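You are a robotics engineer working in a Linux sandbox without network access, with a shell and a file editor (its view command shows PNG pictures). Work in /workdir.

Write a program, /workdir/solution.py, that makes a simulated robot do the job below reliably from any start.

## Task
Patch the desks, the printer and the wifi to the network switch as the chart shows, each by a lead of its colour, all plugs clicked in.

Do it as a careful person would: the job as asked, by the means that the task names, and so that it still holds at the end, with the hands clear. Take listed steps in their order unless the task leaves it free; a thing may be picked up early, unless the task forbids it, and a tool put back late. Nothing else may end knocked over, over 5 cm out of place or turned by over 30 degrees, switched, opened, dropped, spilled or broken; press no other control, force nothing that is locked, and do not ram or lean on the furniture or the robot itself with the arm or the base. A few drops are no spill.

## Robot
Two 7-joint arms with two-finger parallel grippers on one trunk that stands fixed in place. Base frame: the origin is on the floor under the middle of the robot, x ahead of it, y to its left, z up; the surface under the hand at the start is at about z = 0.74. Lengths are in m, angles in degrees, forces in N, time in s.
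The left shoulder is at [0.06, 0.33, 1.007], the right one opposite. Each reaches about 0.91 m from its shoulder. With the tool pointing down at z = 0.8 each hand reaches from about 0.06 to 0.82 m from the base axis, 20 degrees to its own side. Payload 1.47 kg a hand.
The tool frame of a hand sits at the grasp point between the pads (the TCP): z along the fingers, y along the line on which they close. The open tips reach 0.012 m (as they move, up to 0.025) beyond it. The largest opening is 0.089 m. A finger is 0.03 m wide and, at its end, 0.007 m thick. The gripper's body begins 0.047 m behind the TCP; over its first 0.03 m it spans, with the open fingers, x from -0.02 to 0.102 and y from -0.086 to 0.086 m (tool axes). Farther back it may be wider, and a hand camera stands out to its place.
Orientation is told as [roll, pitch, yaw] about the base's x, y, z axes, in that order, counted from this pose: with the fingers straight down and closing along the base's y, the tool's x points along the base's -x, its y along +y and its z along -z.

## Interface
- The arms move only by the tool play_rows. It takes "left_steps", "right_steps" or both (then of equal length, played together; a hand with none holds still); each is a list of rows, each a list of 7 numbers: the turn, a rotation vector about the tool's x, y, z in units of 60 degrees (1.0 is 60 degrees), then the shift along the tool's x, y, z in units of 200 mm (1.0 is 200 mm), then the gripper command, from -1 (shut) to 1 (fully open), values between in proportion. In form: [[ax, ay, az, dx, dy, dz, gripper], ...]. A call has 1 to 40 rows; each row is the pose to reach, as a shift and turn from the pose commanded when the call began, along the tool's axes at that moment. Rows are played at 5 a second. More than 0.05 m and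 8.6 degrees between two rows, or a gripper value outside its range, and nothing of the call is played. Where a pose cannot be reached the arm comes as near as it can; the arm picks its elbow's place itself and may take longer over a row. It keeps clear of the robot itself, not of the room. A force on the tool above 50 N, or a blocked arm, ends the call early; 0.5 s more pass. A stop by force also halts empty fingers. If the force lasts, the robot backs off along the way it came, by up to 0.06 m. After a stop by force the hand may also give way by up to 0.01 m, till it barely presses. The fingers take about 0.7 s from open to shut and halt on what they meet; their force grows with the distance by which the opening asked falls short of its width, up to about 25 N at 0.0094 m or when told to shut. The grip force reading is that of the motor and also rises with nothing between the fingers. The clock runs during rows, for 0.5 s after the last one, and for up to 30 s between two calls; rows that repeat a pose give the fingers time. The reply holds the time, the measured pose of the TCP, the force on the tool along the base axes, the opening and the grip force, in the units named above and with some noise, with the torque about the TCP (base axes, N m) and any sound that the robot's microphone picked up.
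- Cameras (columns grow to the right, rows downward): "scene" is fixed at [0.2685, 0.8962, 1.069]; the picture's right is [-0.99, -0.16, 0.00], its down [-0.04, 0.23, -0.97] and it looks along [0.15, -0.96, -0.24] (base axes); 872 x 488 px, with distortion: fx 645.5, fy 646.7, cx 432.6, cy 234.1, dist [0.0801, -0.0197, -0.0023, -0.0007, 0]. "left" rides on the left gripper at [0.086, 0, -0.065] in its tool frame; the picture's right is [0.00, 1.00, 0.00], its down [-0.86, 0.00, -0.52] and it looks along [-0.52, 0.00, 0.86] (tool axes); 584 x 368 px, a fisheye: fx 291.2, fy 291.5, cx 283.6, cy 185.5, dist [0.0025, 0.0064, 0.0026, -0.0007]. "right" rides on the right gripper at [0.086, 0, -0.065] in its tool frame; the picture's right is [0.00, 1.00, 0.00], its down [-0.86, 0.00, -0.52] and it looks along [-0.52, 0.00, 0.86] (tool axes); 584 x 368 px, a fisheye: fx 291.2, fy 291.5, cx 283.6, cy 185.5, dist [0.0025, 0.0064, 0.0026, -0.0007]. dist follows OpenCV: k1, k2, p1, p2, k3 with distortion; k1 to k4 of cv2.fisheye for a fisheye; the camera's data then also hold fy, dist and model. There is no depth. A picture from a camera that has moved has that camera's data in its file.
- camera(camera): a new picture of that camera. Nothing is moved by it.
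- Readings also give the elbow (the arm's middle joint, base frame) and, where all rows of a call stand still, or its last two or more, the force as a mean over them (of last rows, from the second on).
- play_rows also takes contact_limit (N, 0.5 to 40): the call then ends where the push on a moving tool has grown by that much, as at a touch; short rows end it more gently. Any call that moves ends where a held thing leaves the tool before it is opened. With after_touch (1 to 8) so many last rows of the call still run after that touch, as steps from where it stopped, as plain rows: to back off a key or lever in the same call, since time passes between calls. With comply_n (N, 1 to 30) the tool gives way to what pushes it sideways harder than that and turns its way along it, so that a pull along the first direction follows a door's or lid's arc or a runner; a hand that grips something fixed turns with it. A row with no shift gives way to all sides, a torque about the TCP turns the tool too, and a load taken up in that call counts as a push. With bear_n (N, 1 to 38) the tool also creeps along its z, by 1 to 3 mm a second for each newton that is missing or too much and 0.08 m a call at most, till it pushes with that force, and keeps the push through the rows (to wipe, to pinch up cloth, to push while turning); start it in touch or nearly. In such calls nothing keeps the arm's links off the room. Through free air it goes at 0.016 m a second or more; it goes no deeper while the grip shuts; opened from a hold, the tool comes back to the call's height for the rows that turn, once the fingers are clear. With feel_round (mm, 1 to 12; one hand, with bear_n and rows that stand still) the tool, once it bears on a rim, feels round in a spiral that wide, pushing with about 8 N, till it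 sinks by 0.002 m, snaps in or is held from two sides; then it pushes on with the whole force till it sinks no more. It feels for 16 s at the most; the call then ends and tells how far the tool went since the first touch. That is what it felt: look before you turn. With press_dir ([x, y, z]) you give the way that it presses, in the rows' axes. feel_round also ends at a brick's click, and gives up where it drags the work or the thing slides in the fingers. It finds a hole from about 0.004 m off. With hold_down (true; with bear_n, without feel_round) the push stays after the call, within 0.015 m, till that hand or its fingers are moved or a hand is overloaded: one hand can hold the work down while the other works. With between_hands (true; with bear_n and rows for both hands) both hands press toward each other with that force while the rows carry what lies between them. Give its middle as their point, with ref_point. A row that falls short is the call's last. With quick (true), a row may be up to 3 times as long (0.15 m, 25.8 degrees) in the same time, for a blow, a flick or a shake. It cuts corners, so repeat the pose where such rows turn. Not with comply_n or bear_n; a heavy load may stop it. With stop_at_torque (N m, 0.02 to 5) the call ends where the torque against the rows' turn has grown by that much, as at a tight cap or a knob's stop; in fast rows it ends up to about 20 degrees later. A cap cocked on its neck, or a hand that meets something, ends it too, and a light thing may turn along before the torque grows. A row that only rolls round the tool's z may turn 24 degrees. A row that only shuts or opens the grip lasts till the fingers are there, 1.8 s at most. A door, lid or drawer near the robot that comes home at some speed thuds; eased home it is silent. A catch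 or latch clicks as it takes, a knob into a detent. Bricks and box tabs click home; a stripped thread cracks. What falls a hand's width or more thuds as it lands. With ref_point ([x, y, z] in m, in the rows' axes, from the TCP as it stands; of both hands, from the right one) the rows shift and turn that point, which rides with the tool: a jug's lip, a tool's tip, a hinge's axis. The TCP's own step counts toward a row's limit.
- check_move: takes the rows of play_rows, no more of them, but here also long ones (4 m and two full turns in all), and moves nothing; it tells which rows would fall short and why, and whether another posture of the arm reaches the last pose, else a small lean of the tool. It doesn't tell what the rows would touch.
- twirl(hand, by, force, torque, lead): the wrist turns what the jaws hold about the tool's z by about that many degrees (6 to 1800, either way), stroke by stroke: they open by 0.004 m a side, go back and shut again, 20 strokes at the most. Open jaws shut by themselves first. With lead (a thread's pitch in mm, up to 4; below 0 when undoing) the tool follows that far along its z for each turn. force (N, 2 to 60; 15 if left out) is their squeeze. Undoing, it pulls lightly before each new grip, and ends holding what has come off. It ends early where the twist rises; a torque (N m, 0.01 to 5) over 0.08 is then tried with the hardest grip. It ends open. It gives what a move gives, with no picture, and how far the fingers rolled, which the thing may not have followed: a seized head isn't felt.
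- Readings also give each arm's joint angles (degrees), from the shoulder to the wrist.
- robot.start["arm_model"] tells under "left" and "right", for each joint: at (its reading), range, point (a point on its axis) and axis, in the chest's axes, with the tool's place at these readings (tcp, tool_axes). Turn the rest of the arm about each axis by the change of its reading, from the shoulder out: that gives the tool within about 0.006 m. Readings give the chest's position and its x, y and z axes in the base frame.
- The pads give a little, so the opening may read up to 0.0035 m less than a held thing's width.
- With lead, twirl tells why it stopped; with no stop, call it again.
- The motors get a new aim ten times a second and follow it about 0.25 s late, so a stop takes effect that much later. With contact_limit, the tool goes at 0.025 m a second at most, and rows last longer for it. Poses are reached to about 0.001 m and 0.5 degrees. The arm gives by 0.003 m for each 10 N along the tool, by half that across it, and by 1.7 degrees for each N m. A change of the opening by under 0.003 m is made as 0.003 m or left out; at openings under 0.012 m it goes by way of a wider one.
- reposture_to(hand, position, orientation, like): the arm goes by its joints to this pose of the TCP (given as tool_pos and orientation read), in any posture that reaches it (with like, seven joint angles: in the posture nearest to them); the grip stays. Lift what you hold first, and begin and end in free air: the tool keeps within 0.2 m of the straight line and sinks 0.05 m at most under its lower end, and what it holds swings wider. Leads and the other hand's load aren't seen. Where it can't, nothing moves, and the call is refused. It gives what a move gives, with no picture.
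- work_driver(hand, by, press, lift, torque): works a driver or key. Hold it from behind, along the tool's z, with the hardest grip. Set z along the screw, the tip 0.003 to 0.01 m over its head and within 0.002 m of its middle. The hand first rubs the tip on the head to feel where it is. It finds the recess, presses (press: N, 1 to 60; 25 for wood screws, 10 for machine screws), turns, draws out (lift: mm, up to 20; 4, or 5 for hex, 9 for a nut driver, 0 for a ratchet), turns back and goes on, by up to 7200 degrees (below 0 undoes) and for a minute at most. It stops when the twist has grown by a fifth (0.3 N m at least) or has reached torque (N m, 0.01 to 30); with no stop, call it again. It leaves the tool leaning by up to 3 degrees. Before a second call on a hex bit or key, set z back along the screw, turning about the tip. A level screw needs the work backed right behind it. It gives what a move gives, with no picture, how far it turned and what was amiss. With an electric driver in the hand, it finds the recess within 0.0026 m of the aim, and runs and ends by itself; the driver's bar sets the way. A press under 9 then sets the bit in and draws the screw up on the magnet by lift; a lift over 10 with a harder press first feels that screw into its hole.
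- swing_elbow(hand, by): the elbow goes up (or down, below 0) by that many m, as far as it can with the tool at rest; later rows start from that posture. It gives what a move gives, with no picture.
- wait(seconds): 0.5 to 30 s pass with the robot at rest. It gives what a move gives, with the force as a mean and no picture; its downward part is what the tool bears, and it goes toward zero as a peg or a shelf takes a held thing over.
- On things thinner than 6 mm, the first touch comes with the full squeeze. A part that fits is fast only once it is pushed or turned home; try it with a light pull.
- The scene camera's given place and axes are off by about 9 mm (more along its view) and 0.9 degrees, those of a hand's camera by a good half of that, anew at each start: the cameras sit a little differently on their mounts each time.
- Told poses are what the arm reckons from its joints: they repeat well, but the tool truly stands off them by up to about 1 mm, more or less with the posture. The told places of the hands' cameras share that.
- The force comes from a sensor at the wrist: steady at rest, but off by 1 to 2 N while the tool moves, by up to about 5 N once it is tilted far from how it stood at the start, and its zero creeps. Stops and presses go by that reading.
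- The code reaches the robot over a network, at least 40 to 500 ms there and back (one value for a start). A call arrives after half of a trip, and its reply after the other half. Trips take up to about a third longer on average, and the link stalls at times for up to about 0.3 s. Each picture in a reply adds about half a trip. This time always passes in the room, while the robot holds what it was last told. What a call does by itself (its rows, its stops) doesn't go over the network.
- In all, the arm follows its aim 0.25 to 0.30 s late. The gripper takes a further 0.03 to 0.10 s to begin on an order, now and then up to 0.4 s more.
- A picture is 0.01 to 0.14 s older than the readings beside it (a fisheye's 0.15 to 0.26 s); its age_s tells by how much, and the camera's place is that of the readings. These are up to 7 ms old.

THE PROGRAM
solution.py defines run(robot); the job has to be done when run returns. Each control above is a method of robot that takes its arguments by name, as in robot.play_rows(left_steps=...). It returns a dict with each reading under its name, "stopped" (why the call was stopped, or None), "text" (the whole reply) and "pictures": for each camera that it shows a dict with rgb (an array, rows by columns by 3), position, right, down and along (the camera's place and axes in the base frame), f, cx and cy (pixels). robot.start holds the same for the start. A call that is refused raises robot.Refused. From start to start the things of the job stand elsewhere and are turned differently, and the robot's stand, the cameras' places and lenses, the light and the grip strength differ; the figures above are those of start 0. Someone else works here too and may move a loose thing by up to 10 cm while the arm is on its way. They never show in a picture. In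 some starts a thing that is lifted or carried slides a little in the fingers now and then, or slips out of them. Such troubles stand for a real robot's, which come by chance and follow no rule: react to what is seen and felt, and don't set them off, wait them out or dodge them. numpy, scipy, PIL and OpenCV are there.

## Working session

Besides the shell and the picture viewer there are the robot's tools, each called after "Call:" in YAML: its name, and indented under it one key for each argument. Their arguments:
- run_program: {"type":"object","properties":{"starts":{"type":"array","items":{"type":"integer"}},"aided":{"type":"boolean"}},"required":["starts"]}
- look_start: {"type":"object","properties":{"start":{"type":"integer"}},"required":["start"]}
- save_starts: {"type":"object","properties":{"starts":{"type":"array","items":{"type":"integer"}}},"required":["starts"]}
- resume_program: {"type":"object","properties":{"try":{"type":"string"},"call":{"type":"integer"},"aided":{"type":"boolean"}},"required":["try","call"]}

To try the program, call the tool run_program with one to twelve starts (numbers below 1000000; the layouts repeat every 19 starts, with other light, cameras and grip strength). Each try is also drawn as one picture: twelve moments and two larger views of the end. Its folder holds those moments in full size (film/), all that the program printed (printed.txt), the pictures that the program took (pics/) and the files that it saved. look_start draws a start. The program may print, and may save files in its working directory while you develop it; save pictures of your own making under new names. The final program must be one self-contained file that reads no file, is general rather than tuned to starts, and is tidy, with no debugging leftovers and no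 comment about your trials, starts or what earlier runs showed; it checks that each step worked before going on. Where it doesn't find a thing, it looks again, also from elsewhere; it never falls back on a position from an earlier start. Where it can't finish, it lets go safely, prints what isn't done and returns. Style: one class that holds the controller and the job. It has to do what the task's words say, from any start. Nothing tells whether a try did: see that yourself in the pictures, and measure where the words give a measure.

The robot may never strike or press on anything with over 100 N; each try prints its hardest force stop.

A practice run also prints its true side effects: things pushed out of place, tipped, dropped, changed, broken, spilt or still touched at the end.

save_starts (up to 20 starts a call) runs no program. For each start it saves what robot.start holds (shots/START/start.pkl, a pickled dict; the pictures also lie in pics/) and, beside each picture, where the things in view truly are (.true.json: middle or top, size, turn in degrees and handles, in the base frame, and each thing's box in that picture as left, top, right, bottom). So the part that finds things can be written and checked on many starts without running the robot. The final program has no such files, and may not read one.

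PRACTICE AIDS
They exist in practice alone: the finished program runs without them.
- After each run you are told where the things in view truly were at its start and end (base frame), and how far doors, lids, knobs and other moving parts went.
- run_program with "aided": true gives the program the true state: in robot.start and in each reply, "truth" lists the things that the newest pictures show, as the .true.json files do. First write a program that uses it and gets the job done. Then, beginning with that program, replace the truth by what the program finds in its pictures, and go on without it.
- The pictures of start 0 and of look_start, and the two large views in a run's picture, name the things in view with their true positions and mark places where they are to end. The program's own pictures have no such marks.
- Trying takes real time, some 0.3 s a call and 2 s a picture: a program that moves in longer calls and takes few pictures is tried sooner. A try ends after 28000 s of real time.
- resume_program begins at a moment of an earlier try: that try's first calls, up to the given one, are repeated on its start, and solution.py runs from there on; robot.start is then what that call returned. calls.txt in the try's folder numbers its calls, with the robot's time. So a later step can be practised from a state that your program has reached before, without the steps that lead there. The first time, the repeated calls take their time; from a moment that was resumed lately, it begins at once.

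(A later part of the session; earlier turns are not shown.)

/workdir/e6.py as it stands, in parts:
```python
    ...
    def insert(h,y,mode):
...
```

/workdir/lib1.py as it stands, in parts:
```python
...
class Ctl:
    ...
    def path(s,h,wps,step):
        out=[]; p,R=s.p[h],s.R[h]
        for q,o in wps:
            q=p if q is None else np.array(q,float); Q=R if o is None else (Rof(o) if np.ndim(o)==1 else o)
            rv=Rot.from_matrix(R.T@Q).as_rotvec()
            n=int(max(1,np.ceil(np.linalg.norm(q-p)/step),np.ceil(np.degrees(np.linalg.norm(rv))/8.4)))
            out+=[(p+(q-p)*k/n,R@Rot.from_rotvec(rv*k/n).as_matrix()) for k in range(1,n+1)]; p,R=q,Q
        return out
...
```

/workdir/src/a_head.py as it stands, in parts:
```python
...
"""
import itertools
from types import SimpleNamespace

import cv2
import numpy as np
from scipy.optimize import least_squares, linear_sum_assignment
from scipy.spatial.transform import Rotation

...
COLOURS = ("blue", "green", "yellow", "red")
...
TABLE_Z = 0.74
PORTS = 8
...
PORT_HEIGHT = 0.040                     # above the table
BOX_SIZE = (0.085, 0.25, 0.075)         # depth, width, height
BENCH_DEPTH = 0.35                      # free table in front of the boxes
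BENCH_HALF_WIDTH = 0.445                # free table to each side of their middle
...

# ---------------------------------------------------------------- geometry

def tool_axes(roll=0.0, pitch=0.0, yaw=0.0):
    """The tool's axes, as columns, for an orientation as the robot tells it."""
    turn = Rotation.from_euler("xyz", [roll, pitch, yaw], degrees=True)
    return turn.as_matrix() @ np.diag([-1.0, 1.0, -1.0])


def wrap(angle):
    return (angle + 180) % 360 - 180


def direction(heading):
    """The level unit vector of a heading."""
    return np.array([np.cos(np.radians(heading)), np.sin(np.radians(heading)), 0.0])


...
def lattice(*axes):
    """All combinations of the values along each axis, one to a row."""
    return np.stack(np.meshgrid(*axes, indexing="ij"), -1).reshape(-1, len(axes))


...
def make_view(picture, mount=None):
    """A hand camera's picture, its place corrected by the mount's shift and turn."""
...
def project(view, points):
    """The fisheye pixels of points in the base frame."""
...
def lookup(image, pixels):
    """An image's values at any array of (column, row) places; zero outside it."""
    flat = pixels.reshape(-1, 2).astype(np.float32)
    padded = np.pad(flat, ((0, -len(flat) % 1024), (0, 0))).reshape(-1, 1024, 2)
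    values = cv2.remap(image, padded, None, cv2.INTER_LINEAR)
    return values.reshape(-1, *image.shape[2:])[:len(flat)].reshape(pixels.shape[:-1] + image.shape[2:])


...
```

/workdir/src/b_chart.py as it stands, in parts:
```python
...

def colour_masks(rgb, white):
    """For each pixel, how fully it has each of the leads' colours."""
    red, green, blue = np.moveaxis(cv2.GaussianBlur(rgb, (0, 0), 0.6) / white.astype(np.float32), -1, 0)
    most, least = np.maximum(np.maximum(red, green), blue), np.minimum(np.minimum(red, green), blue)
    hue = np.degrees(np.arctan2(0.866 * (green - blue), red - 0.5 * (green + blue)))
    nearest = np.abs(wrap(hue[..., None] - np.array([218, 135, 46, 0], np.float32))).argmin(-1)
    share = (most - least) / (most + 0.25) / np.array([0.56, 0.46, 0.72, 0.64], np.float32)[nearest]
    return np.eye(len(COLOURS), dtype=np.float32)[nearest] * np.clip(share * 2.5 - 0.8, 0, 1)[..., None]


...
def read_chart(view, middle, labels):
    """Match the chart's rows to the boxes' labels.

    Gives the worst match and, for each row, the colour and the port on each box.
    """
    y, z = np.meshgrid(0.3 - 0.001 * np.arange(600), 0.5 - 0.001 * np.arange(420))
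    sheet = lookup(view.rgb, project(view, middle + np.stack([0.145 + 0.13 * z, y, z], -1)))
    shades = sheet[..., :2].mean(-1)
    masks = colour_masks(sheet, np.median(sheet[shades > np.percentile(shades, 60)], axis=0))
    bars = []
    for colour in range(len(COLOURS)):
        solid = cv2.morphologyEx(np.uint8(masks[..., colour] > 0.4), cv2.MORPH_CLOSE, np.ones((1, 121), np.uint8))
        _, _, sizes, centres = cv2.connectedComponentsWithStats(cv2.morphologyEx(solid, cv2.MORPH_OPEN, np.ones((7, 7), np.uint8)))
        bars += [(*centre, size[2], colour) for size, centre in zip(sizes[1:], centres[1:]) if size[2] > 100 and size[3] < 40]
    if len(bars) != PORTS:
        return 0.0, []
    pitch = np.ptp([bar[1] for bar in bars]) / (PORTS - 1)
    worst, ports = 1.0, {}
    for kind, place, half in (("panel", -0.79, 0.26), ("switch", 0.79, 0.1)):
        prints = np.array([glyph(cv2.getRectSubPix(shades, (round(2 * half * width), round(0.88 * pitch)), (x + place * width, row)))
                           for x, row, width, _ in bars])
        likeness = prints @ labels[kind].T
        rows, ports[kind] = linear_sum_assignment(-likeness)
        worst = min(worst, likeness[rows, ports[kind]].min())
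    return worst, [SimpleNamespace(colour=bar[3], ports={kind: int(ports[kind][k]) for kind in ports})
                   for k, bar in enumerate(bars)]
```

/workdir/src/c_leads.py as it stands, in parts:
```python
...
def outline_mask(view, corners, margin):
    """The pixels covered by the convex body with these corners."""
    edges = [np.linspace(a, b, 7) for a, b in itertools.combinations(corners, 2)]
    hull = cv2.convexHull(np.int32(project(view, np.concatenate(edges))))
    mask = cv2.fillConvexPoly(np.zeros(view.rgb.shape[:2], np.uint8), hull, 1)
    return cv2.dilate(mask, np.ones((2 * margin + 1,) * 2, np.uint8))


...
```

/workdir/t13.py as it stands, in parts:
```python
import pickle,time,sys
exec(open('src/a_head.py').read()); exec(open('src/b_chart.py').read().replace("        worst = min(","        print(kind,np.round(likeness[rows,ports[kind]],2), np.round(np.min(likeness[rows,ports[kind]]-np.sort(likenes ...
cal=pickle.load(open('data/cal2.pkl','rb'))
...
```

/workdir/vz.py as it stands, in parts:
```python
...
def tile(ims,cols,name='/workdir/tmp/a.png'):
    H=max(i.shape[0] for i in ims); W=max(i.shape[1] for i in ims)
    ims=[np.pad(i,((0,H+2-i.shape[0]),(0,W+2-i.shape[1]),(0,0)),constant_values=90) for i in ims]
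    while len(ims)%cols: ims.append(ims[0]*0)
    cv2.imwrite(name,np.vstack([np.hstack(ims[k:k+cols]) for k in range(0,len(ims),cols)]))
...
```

View /workdir/tmp/a.png

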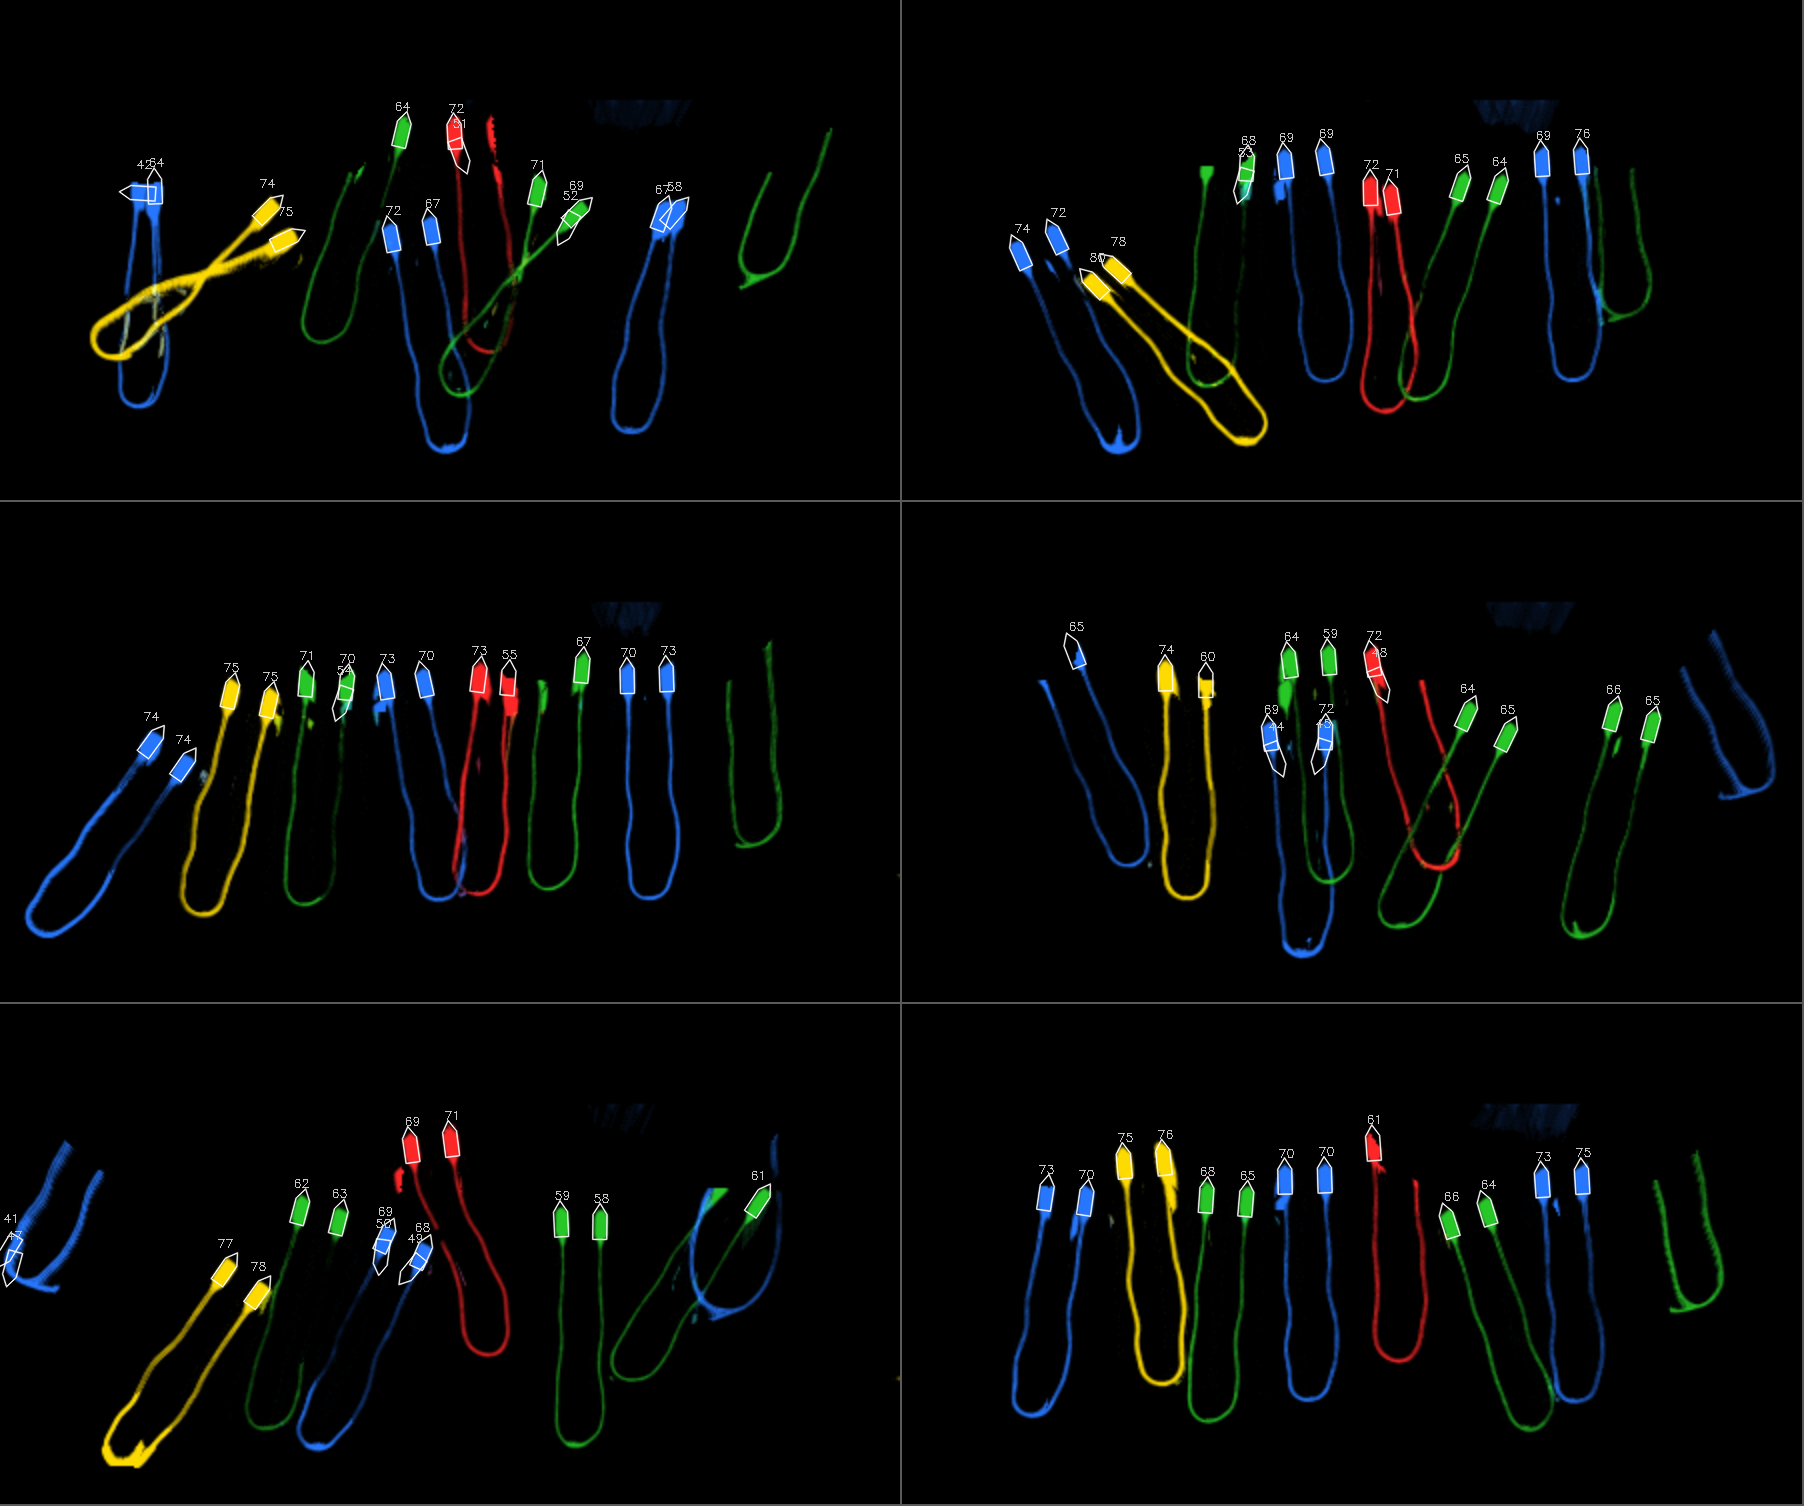

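View /workdir/runs/009_start0/film.png

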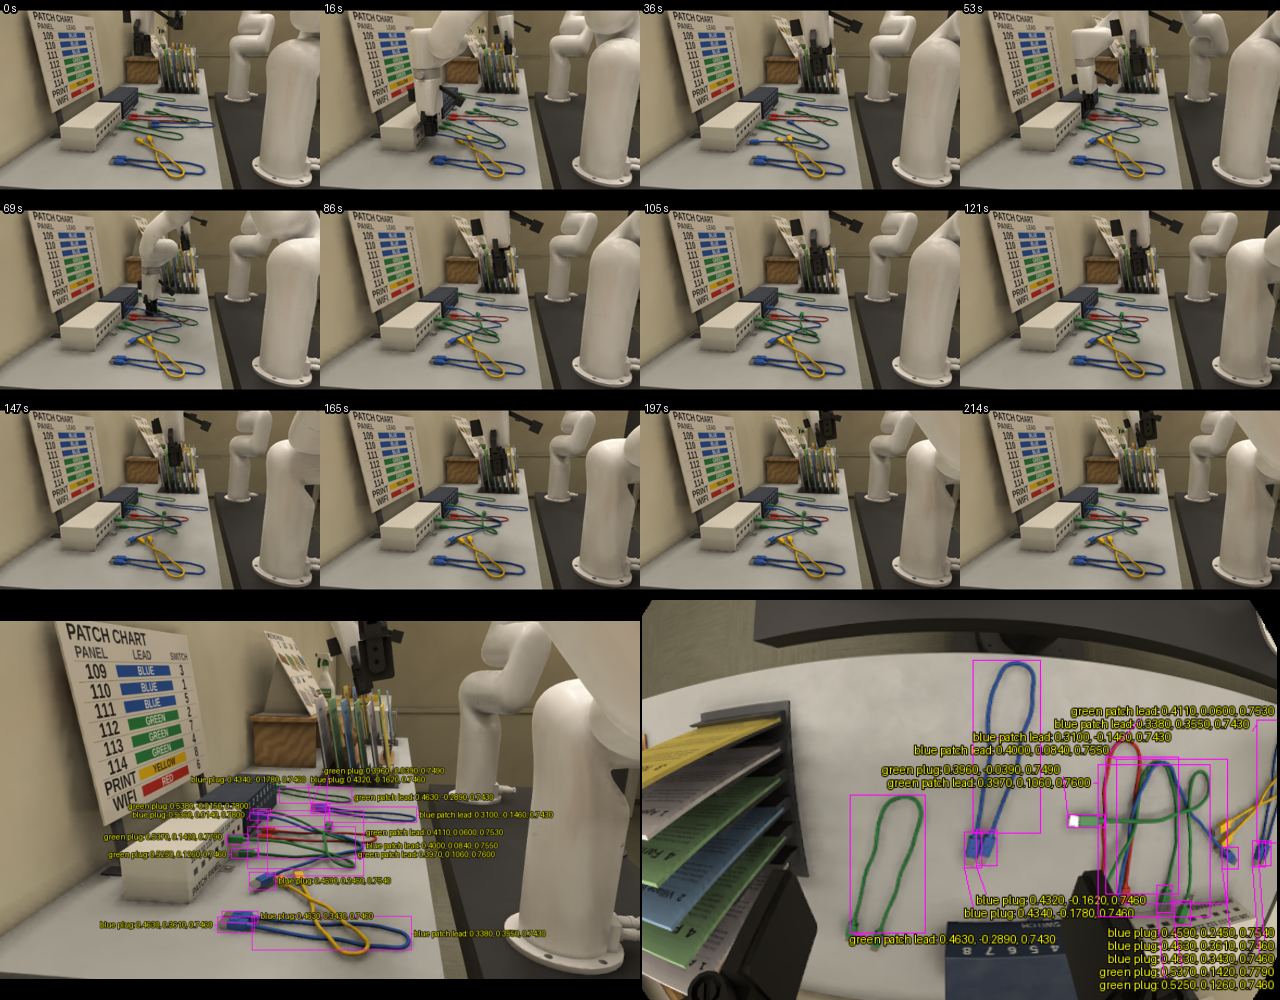

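```bash
cd /workdir; df -h . | tail -1; du -sh runs data; ls runs/009_start0/pics | head -8; cat runs/009_start0/calls.txt | head -5 | cut -c1-200; grep -h push runs/009_start2/out.txt | head -14 | cut -c1-210; grep -h push runs/009_start10/out.txt | head -12 | cut -c1-210
```

```text
/dev/vda        252G  2.4G   79G   3% /
774M	runs
176M	data
000_left.json
000_left.png
000_right.json
000_right.png
000_scene.json
000_scene.png
002_left.json
002_left.png
1 1.5 s play_rows
2 1.7 s camera
3 2.1 s camera
4 3.7 s play_rows
5 4.0 s camera
  push left t=15.6 r=20 cmd=[0.5725 0.255  0.8015] pos=[0.5702, 0.2552, 0.8012] o=[0.1, 0.5, 0.1] F=[-5.4, -0.5, 2.2] T=[0.04, 0.05, 0.0] w=0.0145 ff=27.7 [] 
  push left t=16.7 r=22 cmd=[0.5785 0.255  0.8015] pos=[0.5739, 0.2548, 0.8015] o=[0.1, 0.8, 0.1] F=[-11.1, 0.1, 5.2] T=[0.02, 0.03, 0.01] w=0.0145 ff=28.0 [] 
  push left t=17.9 r=24 cmd=[0.5815 0.255  0.8015] pos=[0.5754, 0.2547, 0.8014] o=[0.2, 1.0, 0.1] F=[-15.3, 0.8, 7.0] T=[0.02, 0.04, 0.03] w=0.0145 ff=28.1 [] 
  push left t=19.0 r=25 cmd=[0.5845 0.255  0.8015] pos=[0.5755, 0.2547, 0.8015] o=[0.2, 1.2, 0.1] F=[-20.4, 0.8, 9.4] T=[0.02, 0.11, 0.04] w=0.0145 ff=28.0 [] 
  push left t=20.1 r=27 cmd=[0.5875 0.255  0.8015] pos=[0.5796, 0.2547, 0.8013] o=[0.2, 1.0, 0.1] F=[-20.3, 1.6, 8.8] T=[0.02, 0.12, -0.01] w=0.0145 ff=28.3 ['heard: snap'] 
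  push left t=99.9 r=127 cmd=[0.5725 0.199  0.8015] pos=[0.5699, 0.1988, 0.801] o=[0.0, 0.1, -0.1] F=[-4.9, 0.8, 1.6] T=[-0.02, 0.01, 0.04] w=0.0145 ff=27.7 [] 
  push left t=101.0 r=131 cmd=[0.5785 0.199  0.8015] pos=[0.574, 0.199, 0.8012] o=[0.0, 0.3, -0.1] F=[-9.3, 1.1, 3.8] T=[0.06, 0.05, 0.05] w=0.0145 ff=28.0 [] 
  push left t=102.1 r=134 cmd=[0.5815 0.199  0.8015] pos=[0.5753, 0.1986, 0.801] o=[0.1, 0.5, -0.1] F=[-13.0, 1.7, 5.9] T=[0.05, 0.07, 0.07] w=0.0145 ff=28.4 [] 
  push left t=103.2 r=137 cmd=[0.5845 0.199  0.8015] pos=[0.5788, 0.1986, 0.8012] o=[0.1, 0.4, 0.0] F=[-12.0, 2.3, 5.2] T=[0.04, 0.1, 0.1] w=0.0145 ff=27.3 ['heard: snap'] 
  push left t=197.1 r=267 cmd=[0.5725 0.283  0.8015] pos=[0.5651, 0.2835, 0.7989] o=[0.1, 1.7, -0.8] F=[-9.8, 1.5, 5.4] T=[0.08, 0.06, 0.1] w=0.0145 ff=27.2 ['stops so far: 1, the hardest at 82 N'] 
  push left t=198.2 r=269 cmd=[0.5785 0.283  0.8015] pos=[0.5655, 0.2832, 0.799] o=[0.3, 2.5, -0.8] F=[-23.2, 2.8, 10.8] T=[0.14, 0.23, 0.12] w=0.0145 ff=28.0 ['stops so far: 1, the hardest at 82 N'] 
  push left t=199.3 r=271 cmd=[0.5815 0.283  0.8015] pos=[0.5656, 0.2835, 0.7989] o=[0.1, 2.7, -0.9] F=[-28.8, 4.3, 13.1] T=[0.1, 0.25, -0.11] w=0.0147 ff=28.0 ['stops so far: 1, the hardest at 82 N'] 
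  push left t=200.4 r=273 cmd=[0.5845 0.283  0.8015] pos=[0.5658, 0.2835, 0.7988] o=[0.1, 3.1, -1.0] F=[-35.6, 5.3, 15.8] T=[0.09, 0.37, -0.15] w=0.0147 ff=28.0 ['stops so far: 1, the hardest at 82 N'] 
  push left t=201.5 r=274 cmd=[0.5875 0.283  0.8015] pos=[0.566, 0.2836, 0.7988] o=[0.0, 3.6, -1.2] F=[-43.2, 5.8, 19.2] T=[0.05, 0.44, -0.21] w=0.0147 ff=27.1 ['stops so far: 1, the hardest at 82 N'] 
  push left t=16.2 r=31 cmd=[0.6225 0.255  0.8015] pos=[0.6181, 0.2538, 0.8001] o=[0.1, 0.8, 0.1] F=[-8.8, -0.1, 2.0] T=[-0.02, 0.24, 0.06] w=0.0144 ff=28.2 [] 
  push left t=17.2 r=33 cmd=[0.6285 0.255  0.8015] pos=[0.6184, 0.254, 0.7995] o=[0.2, 1.6, 0.0] F=[-22.0, 1.2, 7.0] T=[-0.02, 0.41, 0.06] w=0.0144 ff=27.6 [] 
  push left t=18.3 r=35 cmd=[0.6315 0.255  0.8015] pos=[0.6191, 0.2538, 0.7986] o=[0.2, 2.1, 0.0] F=[-27.7, 1.4, 8.9] T=[0.03, 0.54, 0.05] w=0.0144 ff=27.9 [] 
  push left t=19.4 r=36 cmd=[0.6345 0.255  0.8015] pos=[0.6207, 0.2536, 0.7977] o=[0.3, 2.4, 0.0] F=[-30.7, 1.8, 8.9] T=[-0.01, 0.58, 0.07] w=0.0144 ff=27.7 [] 
  push left t=20.4 r=38 cmd=[0.6375 0.255  0.8015] pos=[0.623, 0.2539, 0.7957] o=[0.3, 2.5, 0.0] F=[-28.9, 2.2, 6.0] T=[-0.04, 0.61, 0.04] w=0.0144 ff=27.8 [] 
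  push left t=21.5 r=40 cmd=[0.6405 0.255  0.8015] pos=[0.6253, 0.2539, 0.7943] o=[0.3, 2.7, 0.0] F=[-29.5, 1.3, 4.1] T=[0.02, 0.62, 0.07] w=0.0144 ff=28.0 [] 
  push left t=22.6 r=42 cmd=[0.6435 0.255  0.8015] pos=[0.6272, 0.2538, 0.7933] o=[0.3, 3.0, 0.0] F=[-32.1, 1.4, 4.0] T=[0.01, 0.68, 0.05] w=0.0144 ff=28.1 [] 
  push left t=23.6 r=44 cmd=[0.6465 0.255  0.8015] pos=[0.6296, 0.2538, 0.792] o=[0.2, 3.0, -0.1] F=[-31.9, 0.8, 2.9] T=[0.0, 0.66, 0.05] w=0.0144 ff=27.6 [] 
  push left t=24.7 r=47 cmd=[0.6495 0.255  0.8015] pos=[0.6324, 0.2539, 0.791] o=[0.3, 2.2, 0.0] F=[-31.7, 1.5, -0.3] T=[-0.03, -0.1, 0.16] w=0.0144 ff=27.7 [] 
  push left t=25.8 r=49 cmd=[0.6525 0.255  0.8015] pos=[0.6325, 0.2539, 0.7906] o=[0.3, 1.7, 0.0] F=[-43.3, 2.0, 4.9] T=[0.09, -0.64, 0.01] w=0.0144 ff=27.5 [] 
  push right t=73.3 r=122 cmd=[ 0.6225 -0.071   0.8015] pos=[0.617, -0.0709, 0.8051] o=[-1.6, 4.7, -0.2] F=[-13.7, -2.8, 6.5] T=[-0.11, 0.16, -0.02] w=0.0144 ff=27.9 [] 
  push right t=74.4 r=123 cmd=[ 0.6285 -0.071   0.8015] pos=[0.62, -0.0702, 0.8039] o=[-1.6, 5.2, -0.1] F=[-21.1, -3.7, 9.2] T=[-0.14, 0.3, -0.01] w=0.0144 ff=28.1 [] 
```

```bash
cd /workdir; cat > t16.py <<'E'
from vz import *
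from scipy.optimize import minimize
L=pickle.load(open('data/0.pkl','rb')); v=make_view(L[10]['pic'])
Rc=np.array([[0,1,0],[-0.857,0,-0.515],[-0.515,0,0.857]]).T
def view_at(cam,pitch,roll=0):
    R=tool_axes(roll,pitch,0); w=SimpleNamespace(**vars(v)); w.centre=np.array(cam); w.axes=R@Rc; return w,np.array(cam)-R@CAMERA_IN_TOOL,R
w,p,R=view_at([0,0,1.0],0)
rows,columns=np.indices(w.rgb.shape[:2]); seen=np.hypot(columns-w.middle[0],rows-w.middle[1])<0.95*w.focal[0]
op=0.014; tip=0.0245
for side in (1,-1):
    for part in (lattice([-0.016,0.016],side*(op/2+np.array([0,0.012])),[tip,-0.05]),lattice([-0.016,0.016],side*(op/2+np.array([0,0.05])),[tip-0.045,-0.06])):
        seen&=outline_mask(w,p+part@R.T,6)==0
seen=np.float32(seen)
P=lattice(np.arange(-0.37,0.07,0.02),np.arange(0.0,0.43,0.02),[0.745]); P=P[(P[:,0]<0)|(P[:,1]>0.27)]
W=np.where(P[:,0]>-0.29,1,0.5)*np.where(P[:,0]>0,0.5,1)*np.where(P[:,1]>0.3,0.6,1)
N=np.array([direction(a) for a in range(0,180,30)])
def ev(x,show=False):
    S=[];M=[]
    for cx,cy,pi in x.reshape(-1,3):
        for sg in(1,-1):
            w,_,_=view_at([cx,sg*cy,1.03],pi*100); s=(P-w.centre); s=s/-s[:,2:]
            m=(lookup(seen,project(w,P))>0.99)&(np.hypot(s[:,0],s[:,1])<1.15)
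            if cy*sg<0.24: m&=P[:,0]<0.005
            S.append(s@N.T); M.append(m)
    S=np.array(S);M=np.array(M)
    sp=np.where(M[...,None],S,-9).max(0)-np.where(M[...,None],S,9).min(0); sp=np.clip(sp,0,None)
    q=np.minimum(sp.min(1),0.6)/0.6+np.minimum(sp.max(1),0.6)/0.6*1.5+np.minimum(M.sum(0),3)/3
    if show:
        for xx in np.unique(P[:,0])[::-1]: print(f'{xx:5.2f}',''.join('   ' if not (k:=np.flatnonzero((P[:,0]==xx)&(P[:,1]==yy))).size else f' {M.sum(0)[k[0]]}{min(9,int(sp.min(1)[k[0]]*10))}' for yy in np.unique(P[:,1])))
    return np.sum(W*(3.5-q)**2)/W.sum()
rng=np.random.default_rng(0)
for x in (np.array([-.3,.1,.1,-.3,.3,.1,-.1,.12,.2,-.1,.34,.08]),np.array([-.33,.1,.1,-.33,.33,.1,-.1,.1,.2,-.1,.34,.08,-.2,.22,.1])):
    n=len(x)//3; lo=np.tile([-.36,.03,-.1],n); hi=np.tile([-.05,.36,.25],n); b=ev(x)
    for k in range(2500):
        y=np.clip(x+rng.standard_normal(len(x))*0.03*(rng.random(len(x))<0.25),lo,hi); e=ev(y)
        if e<=b: x,b=y,e
    print(x.reshape(-1,3),b); ev(x,True)
E
python3 t16.py
```

```text
[[-0.278  0.111  0.119]
 [-0.317  0.292  0.055]
 [-0.139  0.121  0.25 ]
 [-0.073  0.36   0.13 ]] 0.38259607441432164
 0.05                                            10 10 10 10 10 10 10 10
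 0.03                                            10 10 10 10 10 10 10 10
 0.01                                            22 22 10 10 10 10 10 10
-0.01  44 34 32 36 22 37 47 22 22 38 22 34 34 22 48 38 22 22 22 22 38 22
-0.03  44 34 46 36 36 47 47 38 38 38 22 34 34 34 34 48 34 22 22 22 38 38
-0.05  44 44 46 36 36 47 58 38 38 38 48 34 34 34 34 48 34 34 22 22 38 38
-0.07  44 44 46 46 48 48 58 48 38 48 48 34 34 34 34 48 34 34 34 38 38 38
-0.09  44 44 46 58 58 58 68 58 48 48 58 34 34 34 34 48 34 34 34 38 38 38
-0.11  44 44 58 58 58 68 68 58 58 48 58 34 34 34 34 48 34 34 34 48 38 38
-0.13  44 44 56 58 58 68 68 58 58 68 58 48 34 34 48 48 34 34 34 48 48 38
-0.15  44 56 56 56 68 68 68 68 68 68 58 48 48 48 48 48 48 48 48 48 48 38
-0.17  66 56 56 56 56 68 68 68 68 68 58 48 48 48 48 48 34 34 34 34 34 38
-0.19  66 56 56 56 56 56 68 68 68 68 56 34 34 34 34 34 34 34 34 34 34 34
-0.21  66 56 56 56 56 56 56 56 56 56 46 34 34 34 34 34 34 34 34 34 34 34
-0.23  66 66 56 56 56 56 56 56 56 56 46 34 34 34 34 34 34 34 34 34 34 34
-0.25  66 66 56 56 56 56 56 56 56 56 46 34 34 34 34 34 34 34 34 34 34 34
-0.27  66 66 56 56 56 56 56 56 56 46 46 34 34 34 34 34 34 34 34 34 34 34
-0.29  66 66 56 56 56 56 56 56 56 46 46 34 34 34 34 34 34 34 34 34 34 21
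-0.31  66 66 56 45 45 45 45 45 31 31 46 34 34 34 34 34 34 34 34 34 34 21
-0.33  41 41 31 31 45 45 45 45 31 31 31 21 21 21 21 21 34 34 34 34 21 21
-0.35  41 31 31 31 31 31 31 31 31 31 21 21 21 21 21 21 21 21 21 21 21 10
-0.37  20 31 31 21 21 21 21 21 21 21 21 21 21 21 21 21 21 21 21 21 10 10
[[-0.36   0.121  0.079]
 [-0.293  0.293  0.102]
 [-0.05   0.142  0.25 ]
 [-0.105  0.349  0.068]
 [-0.2    0.111  0.213]] 0.2251126895379491
 0.05                                            10 10 10 10 10 10 10 10
 0.03                                            21 21 10 10 10 10 10 10
 0.01                                            21 21 10 10 10 10 10 10
-0.01  45 45 45 45 45 45 55 58 46 46 35 35 35 35 35 47 35 35 35 21 35 35
-0.03  45 45 45 45 45 58 58 58 58 46 35 35 35 35 35 47 35 35 35 35 35 35
-0.05  45 45 45 45 58 58 69 58 58 58 47 35 35 35 35 47 35 35 35 35 47 35
-0.07  69 69 55 58 58 58 69 58 58 58 47 47 47 47 35 47 35 35 35 47 47 35
-0.09  69 69 79 69 58 58 79 58 58 68 47 47 47 47 47 58 35 35 35 47 47 47
-0.11  69 69 79 69 69 58 79 58 58 68 58 47 47 47 47 58 47 35 35 47 47 47
-0.13  69 79 79 79 79 79 79 68 68 58 58 58 47 47 47 58 47 47 47 47 47 47
-0.15  89 79 79 79 79 79 89 68 68 58 69 58 47 47 47 58 47 47 58 47 47 47
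-0.17  89 79 79 69 69 79 89 79 68 58 69 58 58 58 46 46 46 46 46 46 33 47
-0.19  89 79 79 69 69 69 89 79 58 48 59 46 46 46 46 46 46 46 46 46 46 33
-0.21  89 89 79 79 79 79 79 79 69 59 59 46 46 46 46 46 46 46 46 46 46 33
-0.23  89 79 69 69 69 69 69 55 55 55 45 35 35 35 46 46 46 46 46 46 46 35
-0.25  65 65 55 55 55 69 55 55 55 55 45 35 35 35 35 35 35 35 35 46 46 35
-0.27  65 65 55 55 55 55 55 55 55 55 45 35 35 35 35 35 35 35 35 35 35 35
-0.29  65 65 55 55 55 55 55 55 55 55 45 35 35 35 35 35 35 35 35 35 35 35
-0.31  65 65 55 55 55 55 55 55 55 55 45 35 35 35 35 35 35 35 35 35 35 35
-0.33  65 65 55 55 55 55 55 55 55 55 45 35 35 35 35 35 35 35 35 35 35 20
-0.35  65 45 45 45 45 45 45 45 45 32 32 35 35 35 35 35 35 35 35 35 35 20
-0.37  20 32 32 32 32 45 45 45 32 32 32 20 20 20 20 20 35 35 35 35 20 20
```

```bash
cd /workdir
cat runs/009_start0/printed.txt | head -c 600; echo; cat runs/009_start0/pics/002_left.json | head -c 900; echo
sed -i 's/lo=np.tile(\[-.36,.03,-.1\],n); hi=np.tile(\[-.05,.36,.25\],n)/lo=np.tile([-.36,.13,-.15],n); hi=np.tile([-.07,.36,.20],n)/; s/np.where(P\[:,0\]>0,0.5,1)/np.where(P[:,0]>0,3,1)/; s/^for x in (.*/for x in (np.array([-.31,.13,.11,-.31,.33,.07,-.12,.13,.2,-.07,.36,.13,-.18,.27,-.08]),):/' t16.py; python3 t16.py
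```

```text
{"position": [0.2531, 0.1899, 1.0719], "right": [0.0016, 1.0, 0.0021], "down": [0.9196, -0.0024, 0.3929], "along": [0.3929, 0.0014, -0.9196], "f": 291.2, "cx": 283.6, "cy": 185.5, "fy": 291.5, "dist": [0.0025, 0.0064, 0.0026, -0.0007], "model": "fisheye", "age_s": 0.177}
[[-0.359  0.13   0.047]
 [-0.293  0.31   0.098]
 [-0.208  0.131  0.2  ]
 [-0.07   0.36   0.134]
 [-0.201  0.241 -0.062]] 0.22163384608640366
 0.05                                            21 21 21 21 21 21 21 21
 0.03                                            21 33 33 21 21 21 21 21
 0.01                                            21 33 33 21 21 21 21 21
-0.01  40 40 44 34 34 34 44 31 33 33 33 31 31 31 31 45 45 31 31 31 21 33
-0.03  40 40 44 34 34 34 47 47 33 33 33 31 31 31 31 45 45 31 31 31 31 33
-0.05  40 55 54 34 34 47 59 59 33 33 33 45 44 31 31 45 31 31 31 31 45 33
-0.07  65 65 54 34 47 47 59 59 47 33 33 45 44 44 44 45 31 31 31 31 45 45
-0.09  65 65 68 67 47 47 59 47 47 33 45 55 44 44 44 55 31 31 31 31 45 45
-0.11  65 65 89 79 59 47 69 57 47 47 45 55 44 44 44 55 44 44 31 31 45 45
-0.13  65 65 75 79 69 69 69 69 57 57 45 55 55 44 44 55 55 44 44 45 45 45
-0.15  65 75 75 65 79 69 79 69 57 57 45 55 55 44 44 55 55 44 44 55 45 45
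-0.17  65 75 75 65 55 69 79 69 57 57 55 55 55 55 55 45 45 45 45 45 32 32
-0.19  85 75 65 65 65 65 79 79 69 55 45 45 45 45 45 45 45 45 45 45 45 32
-0.21  85 65 65 65 65 65 55 55 55 45 35 35 35 35 35 35 35 35 35 45 45 45
-0.23  65 55 55 55 55 55 55 55 55 45 35 35 35 35 35 35 35 35 35 35 35 35
-0.25  65 55 55 55 55 55 55 55 55 45 35 35 35 35 35 35 35 35 35 35 35 35
-0.27  65 55 55 55 55 55 55 55 55 55 35 35 35 35 35 35 35 35 35 35 35 35
-0.29  65 55 55 55 55 55 55 55 55 55 35 35 35 35 35 35 35 35 35 35 35 35
-0.31  65 55 55 55 55 55 55 55 55 55 35 35 35 35 35 35 35 35 35 35 35 35
-0.33  65 55 55 55 55 55 55 55 55 45 35 35 35 35 35 35 35 35 35 35 35 35
-0.35  45 55 45 45 45 45 45 45 32 32 21 21 35 35 35 35 35 35 35 35 35 21
-0.37  20 20 32 32 45 45 45 32 32 32 21 21 21 21 21 21 21 35 35 35 21 21
```

```bash
cd /workdir; python3 - <<'E'
s=open('src/a_head.py').read()
s=s.replace('''import cv2
import numpy as np
from scipy.optimize''','''import cv2
import numpy as np
from scipy.ndimage import map_coordinates
from scipy.optimize''').replace("import itertools\n","import functools\nimport itertools\n")
a=s.index("BENCH_DEPTH"); b=s.index("# ---------------------------------------------------------------- geometry")
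s=s[:a]+'''RACK = np.array([[-0.30, -0.70, 0.0], [-0.05, -0.45, 0.22]])    # corners, from the boxes' middle
BODY = np.array([0.025, 0.014, 0.012])  # a plug's coloured body: length, width, height
NOSE_TIP = 0.027                        # ahead of the body's middle
BOOT_END = 0.022                        # behind it
SEATED_DEPTH = 0.0125                   # of the nose's tip in a port
CORD_LENGTH = 0.42
CORD_STEP = 0.006                       # between the points of a traced cord

# The robot.
SHOULDER = np.array([0.06, 0.33])
REACH = 0.70                            # from the shoulder, with the fingers down
FULL_OPENING = 0.089
LOOK_OPENING = 0.014                    # the fingers hide least when nearly shut
TIP_LENGTH = 0.0245                     # from the TCP to the nearly shut finger tips
CAMERA_IN_TOOL = np.array([0.086, 0.0, -0.065])
TRAVEL_Z = 0.90
CARRY_Z = 0.865


'''+s[b:]
open('src/a_head.py','w').write(s)
s=open('src/b_chart.py').read()
s=s.replace('def colour_masks','def colour_shares').replace("* np.clip(share * 2.5 - 0.8, 0, 1)[..., None]","* share[..., None]")
s=s.replace("masks = colour_masks(","shares = colour_shares(").replace("masks[..., colour] > 0.4","shares[..., colour] > 0.48")
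s=s.replace('''    """Match the chart's rows to the boxes' labels.

    Gives the worst match and, for each row, the colour and the port on each box.
    """''','''    """The chart's rows, each a colour and a port on each box; none if it is not clear."""''')
s=s.replace("        return 0.0, []","        return []").replace("    worst, ports = 1.0, {}","    ports = {}")
a=s.index("        rows, ports[kind] = linear")
s=s[:a]+'''        ports[kind] = likeness.argmax(1)
        if len(set(ports[kind])) < PORTS or likeness.max(1).min() < 0.4:
            return []
    return [SimpleNamespace(colour=bar[3], ports={kind: int(ports[kind][k]) for kind in ports}, seated=set())
            for k, bar in enumerate(bars)]
'''
open('src/b_chart.py','w').write(s)
s=open('src/a_head.py').read().replace("least_squares, linear_sum_assignment","least_squares"); open('src/a_head.py','w').write(s)
E
cat > src/c_leads.py <<'E'


# ---------------------------------------------------------------- the bench

def outline_mask(view, corners, margin):
    """The pixels covered by the convex body with these corners."""
    edges = [np.linspace(a, b, 7) for a, b in itertools.combinations(corners, 2)]
    hull = cv2.convexHull(np.int32(project(view, np.concatenate(edges))))
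    mask = cv2.fillConvexPoly(np.zeros(view.rgb.shape[:2], np.uint8), hull, 1)
    return cv2.dilate(mask, np.ones((2 * margin + 1,) * 2, np.uint8)) > 0


def add_layers(view, boxes, middle, tool):
    """Note in a view the leads' colours, what the fingers do not hide, and where the boxes are."""
    rows, columns = np.indices(view.rgb.shape[:2])
    seen = np.hypot(columns - view.middle[0], rows - view.middle[1]) < 0.95 * view.focal[0]
    for side in (1, -1):
        finger = lattice([-0.016, 0.016], side * (view.opening / 2 + np.array([0, 0.012])), [TIP_LENGTH, -0.05])
        link = lattice([-0.016, 0.016], side * (view.opening / 2 + np.array([0, 0.05])), [-0.02, -0.06])
        for part in (finger, link):
            seen &= ~outline_mask(view, tool[:3] + part @ tool_axes(*tool[3:]).T, 6)
    corners = lattice([0, BOX_SIZE[0]], [-BOX_SIZE[1] / 2, BOX_SIZE[1] / 2], [-PORT_HEIGHT, BOX_SIZE[2] - PORT_HEIGHT])
    panel, switch = (outline_mask(view, boxes[kind][:3] + corners, 1) for kind in ("panel", "switch"))
    bench = project(view, middle + lattice(np.arange(-0.33, 0, 0.005), np.arange(-0.42, 0.42, 0.005), [0.0]))
    table = lookup(view.rgb, bench[lookup(np.float32(seen), bench) > 0.9])
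    greyness = table.min(1) / (table.max(1) + 1)
    shares = colour_shares(view.rgb, np.median(table[greyness > 0.85 * np.percentile(greyness, 75)], axis=0))
    shares[switch, 0] = (shares[switch, 0] - 0.35).clip(0) * 1.5       # the switch is dark blue itself
    view.shares = shares.astype(np.float32)
    view.sight = np.dstack([seen, panel | switch]).astype(np.float32)
    view.face_x = middle[0]
    return view


def colours_at(view, points):
    """The leads' colours that a view shows at points, and whether it can see these."""
    pixels = project(view, points)
    sight = lookup(view.sight, pixels)
    return lookup(view.shares, pixels), (sight[..., 0] > 0.99) & ((points[..., 0] < view.face_x) | (sight[..., 1] < 0.01))


def carve(views, points):
    """How surely each colour of lead is at the points: no view may show bare ground there."""
    flat = points.reshape(-1, 3)
    filled, count = np.ones(len(flat), np.float32), np.zeros(len(flat), np.uint8)
    total = np.zeros((len(flat), len(COLOURS)), np.float32)
    live = np.arange(len(flat))
    for view in views:
        live = live[filled[live] > 0.05]
        sight = flat[live] - view.centre
        steep = live[np.hypot(sight[:, 0], sight[:, 1]) < -1.2 * sight[:, 2]]
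        for part in np.array_split(steep, len(steep) // 100000 + 1) if len(steep) else ():
            colours, seen = colours_at(view, flat[part])
            part, colours = part[seen], colours[seen]
            filled[part] = np.minimum(filled[part], ((colours.sum(-1) - 0.15) / 0.35).clip(0, 1))
            total[part] += colours
            count[part] += 1
    total *= (filled * (count >= 2) / (total.sum(-1) + 1e-6))[:, None]
    return total.reshape(points.shape[:-1] + (len(COLOURS),))


def map_bench(views, middle):
    """The leads over the table, as a grid of x, y, height and colour."""
    low, cell = middle + [-0.40, -0.45, 0.0025], np.array([0.002, 0.002, 0.004])
    points = np.float32(low) + np.float32(cell) * np.moveaxis(np.indices((245, 450, 15), np.float32), 0, -1)
    grid = carve(views, points)
    return SimpleNamespace(low=low, cell=cell, grid=grid, filled=grid.sum(-1), plans=grid.max(2), views=views)


def filled_at(bench, points):
    """How surely any lead is at each of the points."""
    places = np.moveaxis((points - bench.low) / bench.cell, -1, 0)
    return map_coordinates(bench.filled, places, order=1, mode="grid-constant")


def plan_at(bench, plan, points):
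    """A plan of the bench, read under points."""
    return lookup(plan, ((points[..., :2] - bench.low[:2]) / bench.cell[:2])[..., ::-1])


# ---------------------------------------------------------------- plugs

def plug_axes(poses):
    """A plug's forward, left and up; a pose is its body's middle and its roll, pitch and heading."""
    return Rotation.from_euler("xyz", poses[..., 3:], degrees=True).as_matrix()


@functools.cache
def plug_probes():
    """Spots on the edges of a plug's body, the edges' ways, and weighted spots along its middle."""
    spots, runs = [], []
    for run, count in enumerate((6, 4, 2)):
        for signs in itertools.product((-1.0, 1.0), repeat=2):
            spots += [np.insert(signs, run, along) for along in np.linspace(-0.75, 0.75, count)]
            runs += [np.eye(3)[run]] * count
    body = lattice([-0.008, 0, 0.008], [-0.003, 0.003], [0.0])
    boot = lattice([-0.018, -0.022, -0.026, -0.030], [0.0], [0.0])
    nose = lattice([0.019, 0.022], [-0.003, 0.003], [0.0])
    return np.array(spots), np.array(runs), np.vstack([body, boot, nose]), np.repeat([1 / 6, 1 / 4, -1 / 4], [6, 4, 4])


def plug_scores(views, colour, poses):
    """How well plugs at these poses fill a colour's outlines in the views, up to 1."""
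    spots, runs, core, core_weights = plug_probes()
    outward = spots * (1 - runs)
    bands = np.resize([0.002, 0.0008], len(spots))[:, None]
    axes, centres = plug_axes(poses), poses[:, None, :3]
    total, weight = 0.0, 0.0
    for view in views:
        camera = (view.centre - centres) @ axes
        on_outline = (outward * camera > BODY / 2).sum(-1) == 1
        normal = np.cross(runs, camera)
        normal *= (np.sign((normal * outward).sum(-1)) / (np.linalg.norm(normal, axis=-1) + 1e-9))[..., None]
        local = np.concatenate([spots * BODY / 2 - bands * normal, spots * BODY / 2 + bands * normal,
                                np.broadcast_to(core, (len(poses), *core.shape))], axis=1)
        colours, seen = colours_at(view, centres + local @ axes.transpose(0, 2, 1))
        inside, outside, middle = np.split((2.5 * colours[..., colour] - 0.8).clip(0, 1), [len(spots), 2 * len(spots)], axis=1)
        contrast = ((inside - outside) * on_outline).sum(1) / np.maximum(on_outline.sum(1), 1)
        usable = seen.all(1) * (0.1 / np.linalg.norm(view.centre - centres[:, 0], axis=1)) ** 2
        total, weight = total + usable * (0.6 * contrast + 0.2 * middle @ core_weights), weight + usable
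    return total / (weight + 1e-9)


def fit_plug(views, colour, pose, spread, rounds):
    """Refine a plug's pose by drawing poses around the best ones, in the nearest views that show it."""
    around = pose[:3] + lattice([-0.02, 0.02], [-0.02, 0.02], [0.0])
    views = sorted(views, key=lambda view: np.linalg.norm(view.centre - pose[:3]) - 0.2 * colours_at(view, around)[1].mean())[:4]
    draw = np.random.default_rng(0)
    spread = spread * np.array([0.002, 0.002, 0.002, 12, 5, 7])
    for _ in range(rounds):
        poses = pose + spread * draw.standard_normal((72, 6))
        poses[0] = pose
        poses[:, 2] = np.maximum(poses[:, 2], TABLE_Z - 0.0005 + np.abs(plug_axes(poses)[:, 2]) @ BODY / 2)
        best = poses[np.argsort(-plug_scores(views, colour, poses))[:9]]
        pose, spread = best.mean(0), 0.35 * spread + 0.75 * best.std(0)
    return SimpleNamespace(colour=colour, pose=pose, score=plug_scores(views, colour, pose[None])[0])


def overlap(plug, other):
    """Whether two poses are too close for two plugs."""
    return np.all(np.abs((other[:3] - plug[:3]) @ plug_axes(plug * [1, 1, 1, 0, 1, 1])) < [0.028, 0.011, 0.012])


def find_plugs(bench, colour, count, seated):
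    """The likeliest loose plugs of a colour, at most so many, given the seated plugs' poses."""
    offsets = lattice(*[bench.cell[0] * np.arange(-15, 16)] * 2)
    headings = np.arange(-180, 180, 15)
    layers = np.ascontiguousarray(bench.grid[:, :, 1::2, colour])
    matches, levels = [], []
    for heading in headings:
        along, across = offsets @ direction(heading)[:2], np.abs(offsets @ direction(heading + 90)[:2])
        parts = (((np.abs(along) < 0.012) & (across < 0.0065), 1.0), ((along < -0.014) & (across < 0.0022), 0.25),
                 ((along > 0.016) & (along < 0.026) & (across < 0.0065), -0.4),
                 ((np.abs(along) < 0.022) & (np.abs(across - 0.011) < 0.002), -0.3))
        match = cv2.filter2D(layers, -1, sum(weight * part / part.sum() for part, weight in parts).reshape(31, 31))
        matches.append(match.max(-1))
        levels.append(np.uint8(1 + 2 * match.argmax(-1)))
    matches = np.array(matches)
    rough = []
    while len(rough) < 4 * count + 4 and matches.max() > 0.45:
        turn, i, j = np.unravel_index(matches.argmax(), matches.shape)
        matches[np.abs(wrap(headings - headings[turn])) < 50, max(i - 5, 0):i + 6, max(j - 5, 0):j + 7] = 0
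        pose = np.array([*(bench.low + bench.cell * [i, j, levels[turn][i, j]]), 0, 0, headings[turn]])
        if not any(overlap(other, pose) for other in seated):
            rough.append(fit_plug(bench.views, colour, pose, 1.0, 2))
    plugs = []
    for plug in sorted(rough, key=lambda plug: -plug.score):
        if len(plugs) <= count and not any(overlap(other.pose, plug.pose) for other in plugs):
            plug = fit_plug(bench.views, colour, plug.pose, 0.7, 4)
            if plug.score > 0.35 and not any(overlap(other, plug.pose) for other in seated + [p.pose for p in plugs]):
                plugs.append(plug)
    return sorted(plugs, key=lambda plug: -plug.score)[:count]


# ---------------------------------------------------------------- cords

def trace_cord(bench, plug):
    """Follow a cord from its plug to about its middle, keeping many guesses.

    Gives, for the last few steps, the guesses' paths, headings and costs.
    """
    plan = np.maximum(bench.plans[..., plug.colour], 0.5 * bench.plans.max(-1))
    plan = cv2.GaussianBlur(plan, (0, 0), 0.7) * 1.15
    turns = np.array([0, 6, -6, 14, -14, 25, -25, 40, -40, 60, -60])
    paths = (plug.pose[:3] - BOOT_END * plug_axes(plug.pose)[:, 0])[None, None, :2]
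    headings, costs = np.array([plug.pose[5] + 180]), np.zeros(1)
    half = round(CORD_LENGTH / 2 / CORD_STEP)
    guesses = []
    for step in range(half + 2):
        parents = np.repeat(np.arange(len(costs)), len(turns))
        headings = (headings[:, None] + turns).ravel()
        strides = CORD_STEP * np.column_stack([np.cos(np.radians(headings)), np.sin(np.radians(headings))])
        ends = paths[parents, -1] + strides
        shown = (plan_at(bench, plan, ends) + plan_at(bench, plan, ends - strides / 2)) / 2
        stiffness = 0.8 if step < half - 9 else 0.2
        costs = (costs[:, None] + stiffness * (turns / 30) ** 2).ravel() + 1 - shown.clip(0, 1)
        order = np.argsort(costs)
        cells = np.column_stack([ends / 0.003, headings / 20]).round()[order] @ [1e6, 1e3, 1]
        kept = order[np.sort(np.unique(cells, return_index=True)[1])[:400]]
        paths, headings, costs = np.concatenate([paths[parents[kept]], ends[kept, None]], axis=1), headings[kept], costs[kept]
        if step >= half - 3:
            guesses += zip(paths[:200], headings, costs + 0.3 * (half - step))
    return guesses


def join_cords(first, second):
    """The cost of two traces being the halves of one cord, and the two halves."""
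    (ends, headings, costs), (other_ends, other_headings, other_costs) = (
        map(np.array, zip(*[(path[-1], heading, cost) for path, heading, cost in guesses])) for guesses in (first, second))
    gaps = np.hypot(ends[:, None, 0] - other_ends[:, 0], ends[:, None, 1] - other_ends[:, 1])
    total = costs[:, None] + other_costs + gaps / 0.004 + 2 * (1 + np.cos(np.radians(headings[:, None] - other_headings)))
    i, j = np.unravel_index(total.argmin(), total.shape)
    return total[i, j], first[i][0], second[j][0]


def pair_plugs(bench, plugs, complete):
    """Note in each plug of a colour its half of the cord and, where that is clear, its partner."""
    traces = [trace_cord(bench, plug) for plug in plugs]
    joins = {(i, j): join_cords(traces[i], traces[j]) for i, j in itertools.combinations(range(len(plugs)), 2)}
    lone = 40.0 if complete else 14.0

    def best_pairs(left):
        if len(left) < 2:
            return lone * len(left), []
        cost, pairs = best_pairs(left[1:])
        options = [(cost + lone, pairs)]
        for other in left[1:]:
            cost, pairs = best_pairs([k for k in left[1:] if k != other])
            options.append((cost + min(joins[left[0], other][0], 60), [(left[0], other), *pairs]))
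        return min(options)

    for plug, guesses in zip(plugs, traces):
        plug.partner, plug.cord = None, min(guesses, key=lambda guess: guess[2])[0]
    for i, j in best_pairs(list(range(len(plugs))))[1]:
        plugs[i].partner, plugs[j].partner = plugs[j], plugs[i]
        if joins[i, j][0] < 28:
            plugs[i].cord, plugs[j].cord = joins[i, j][1:]
    return joins
E
```

```text
(no output)
```

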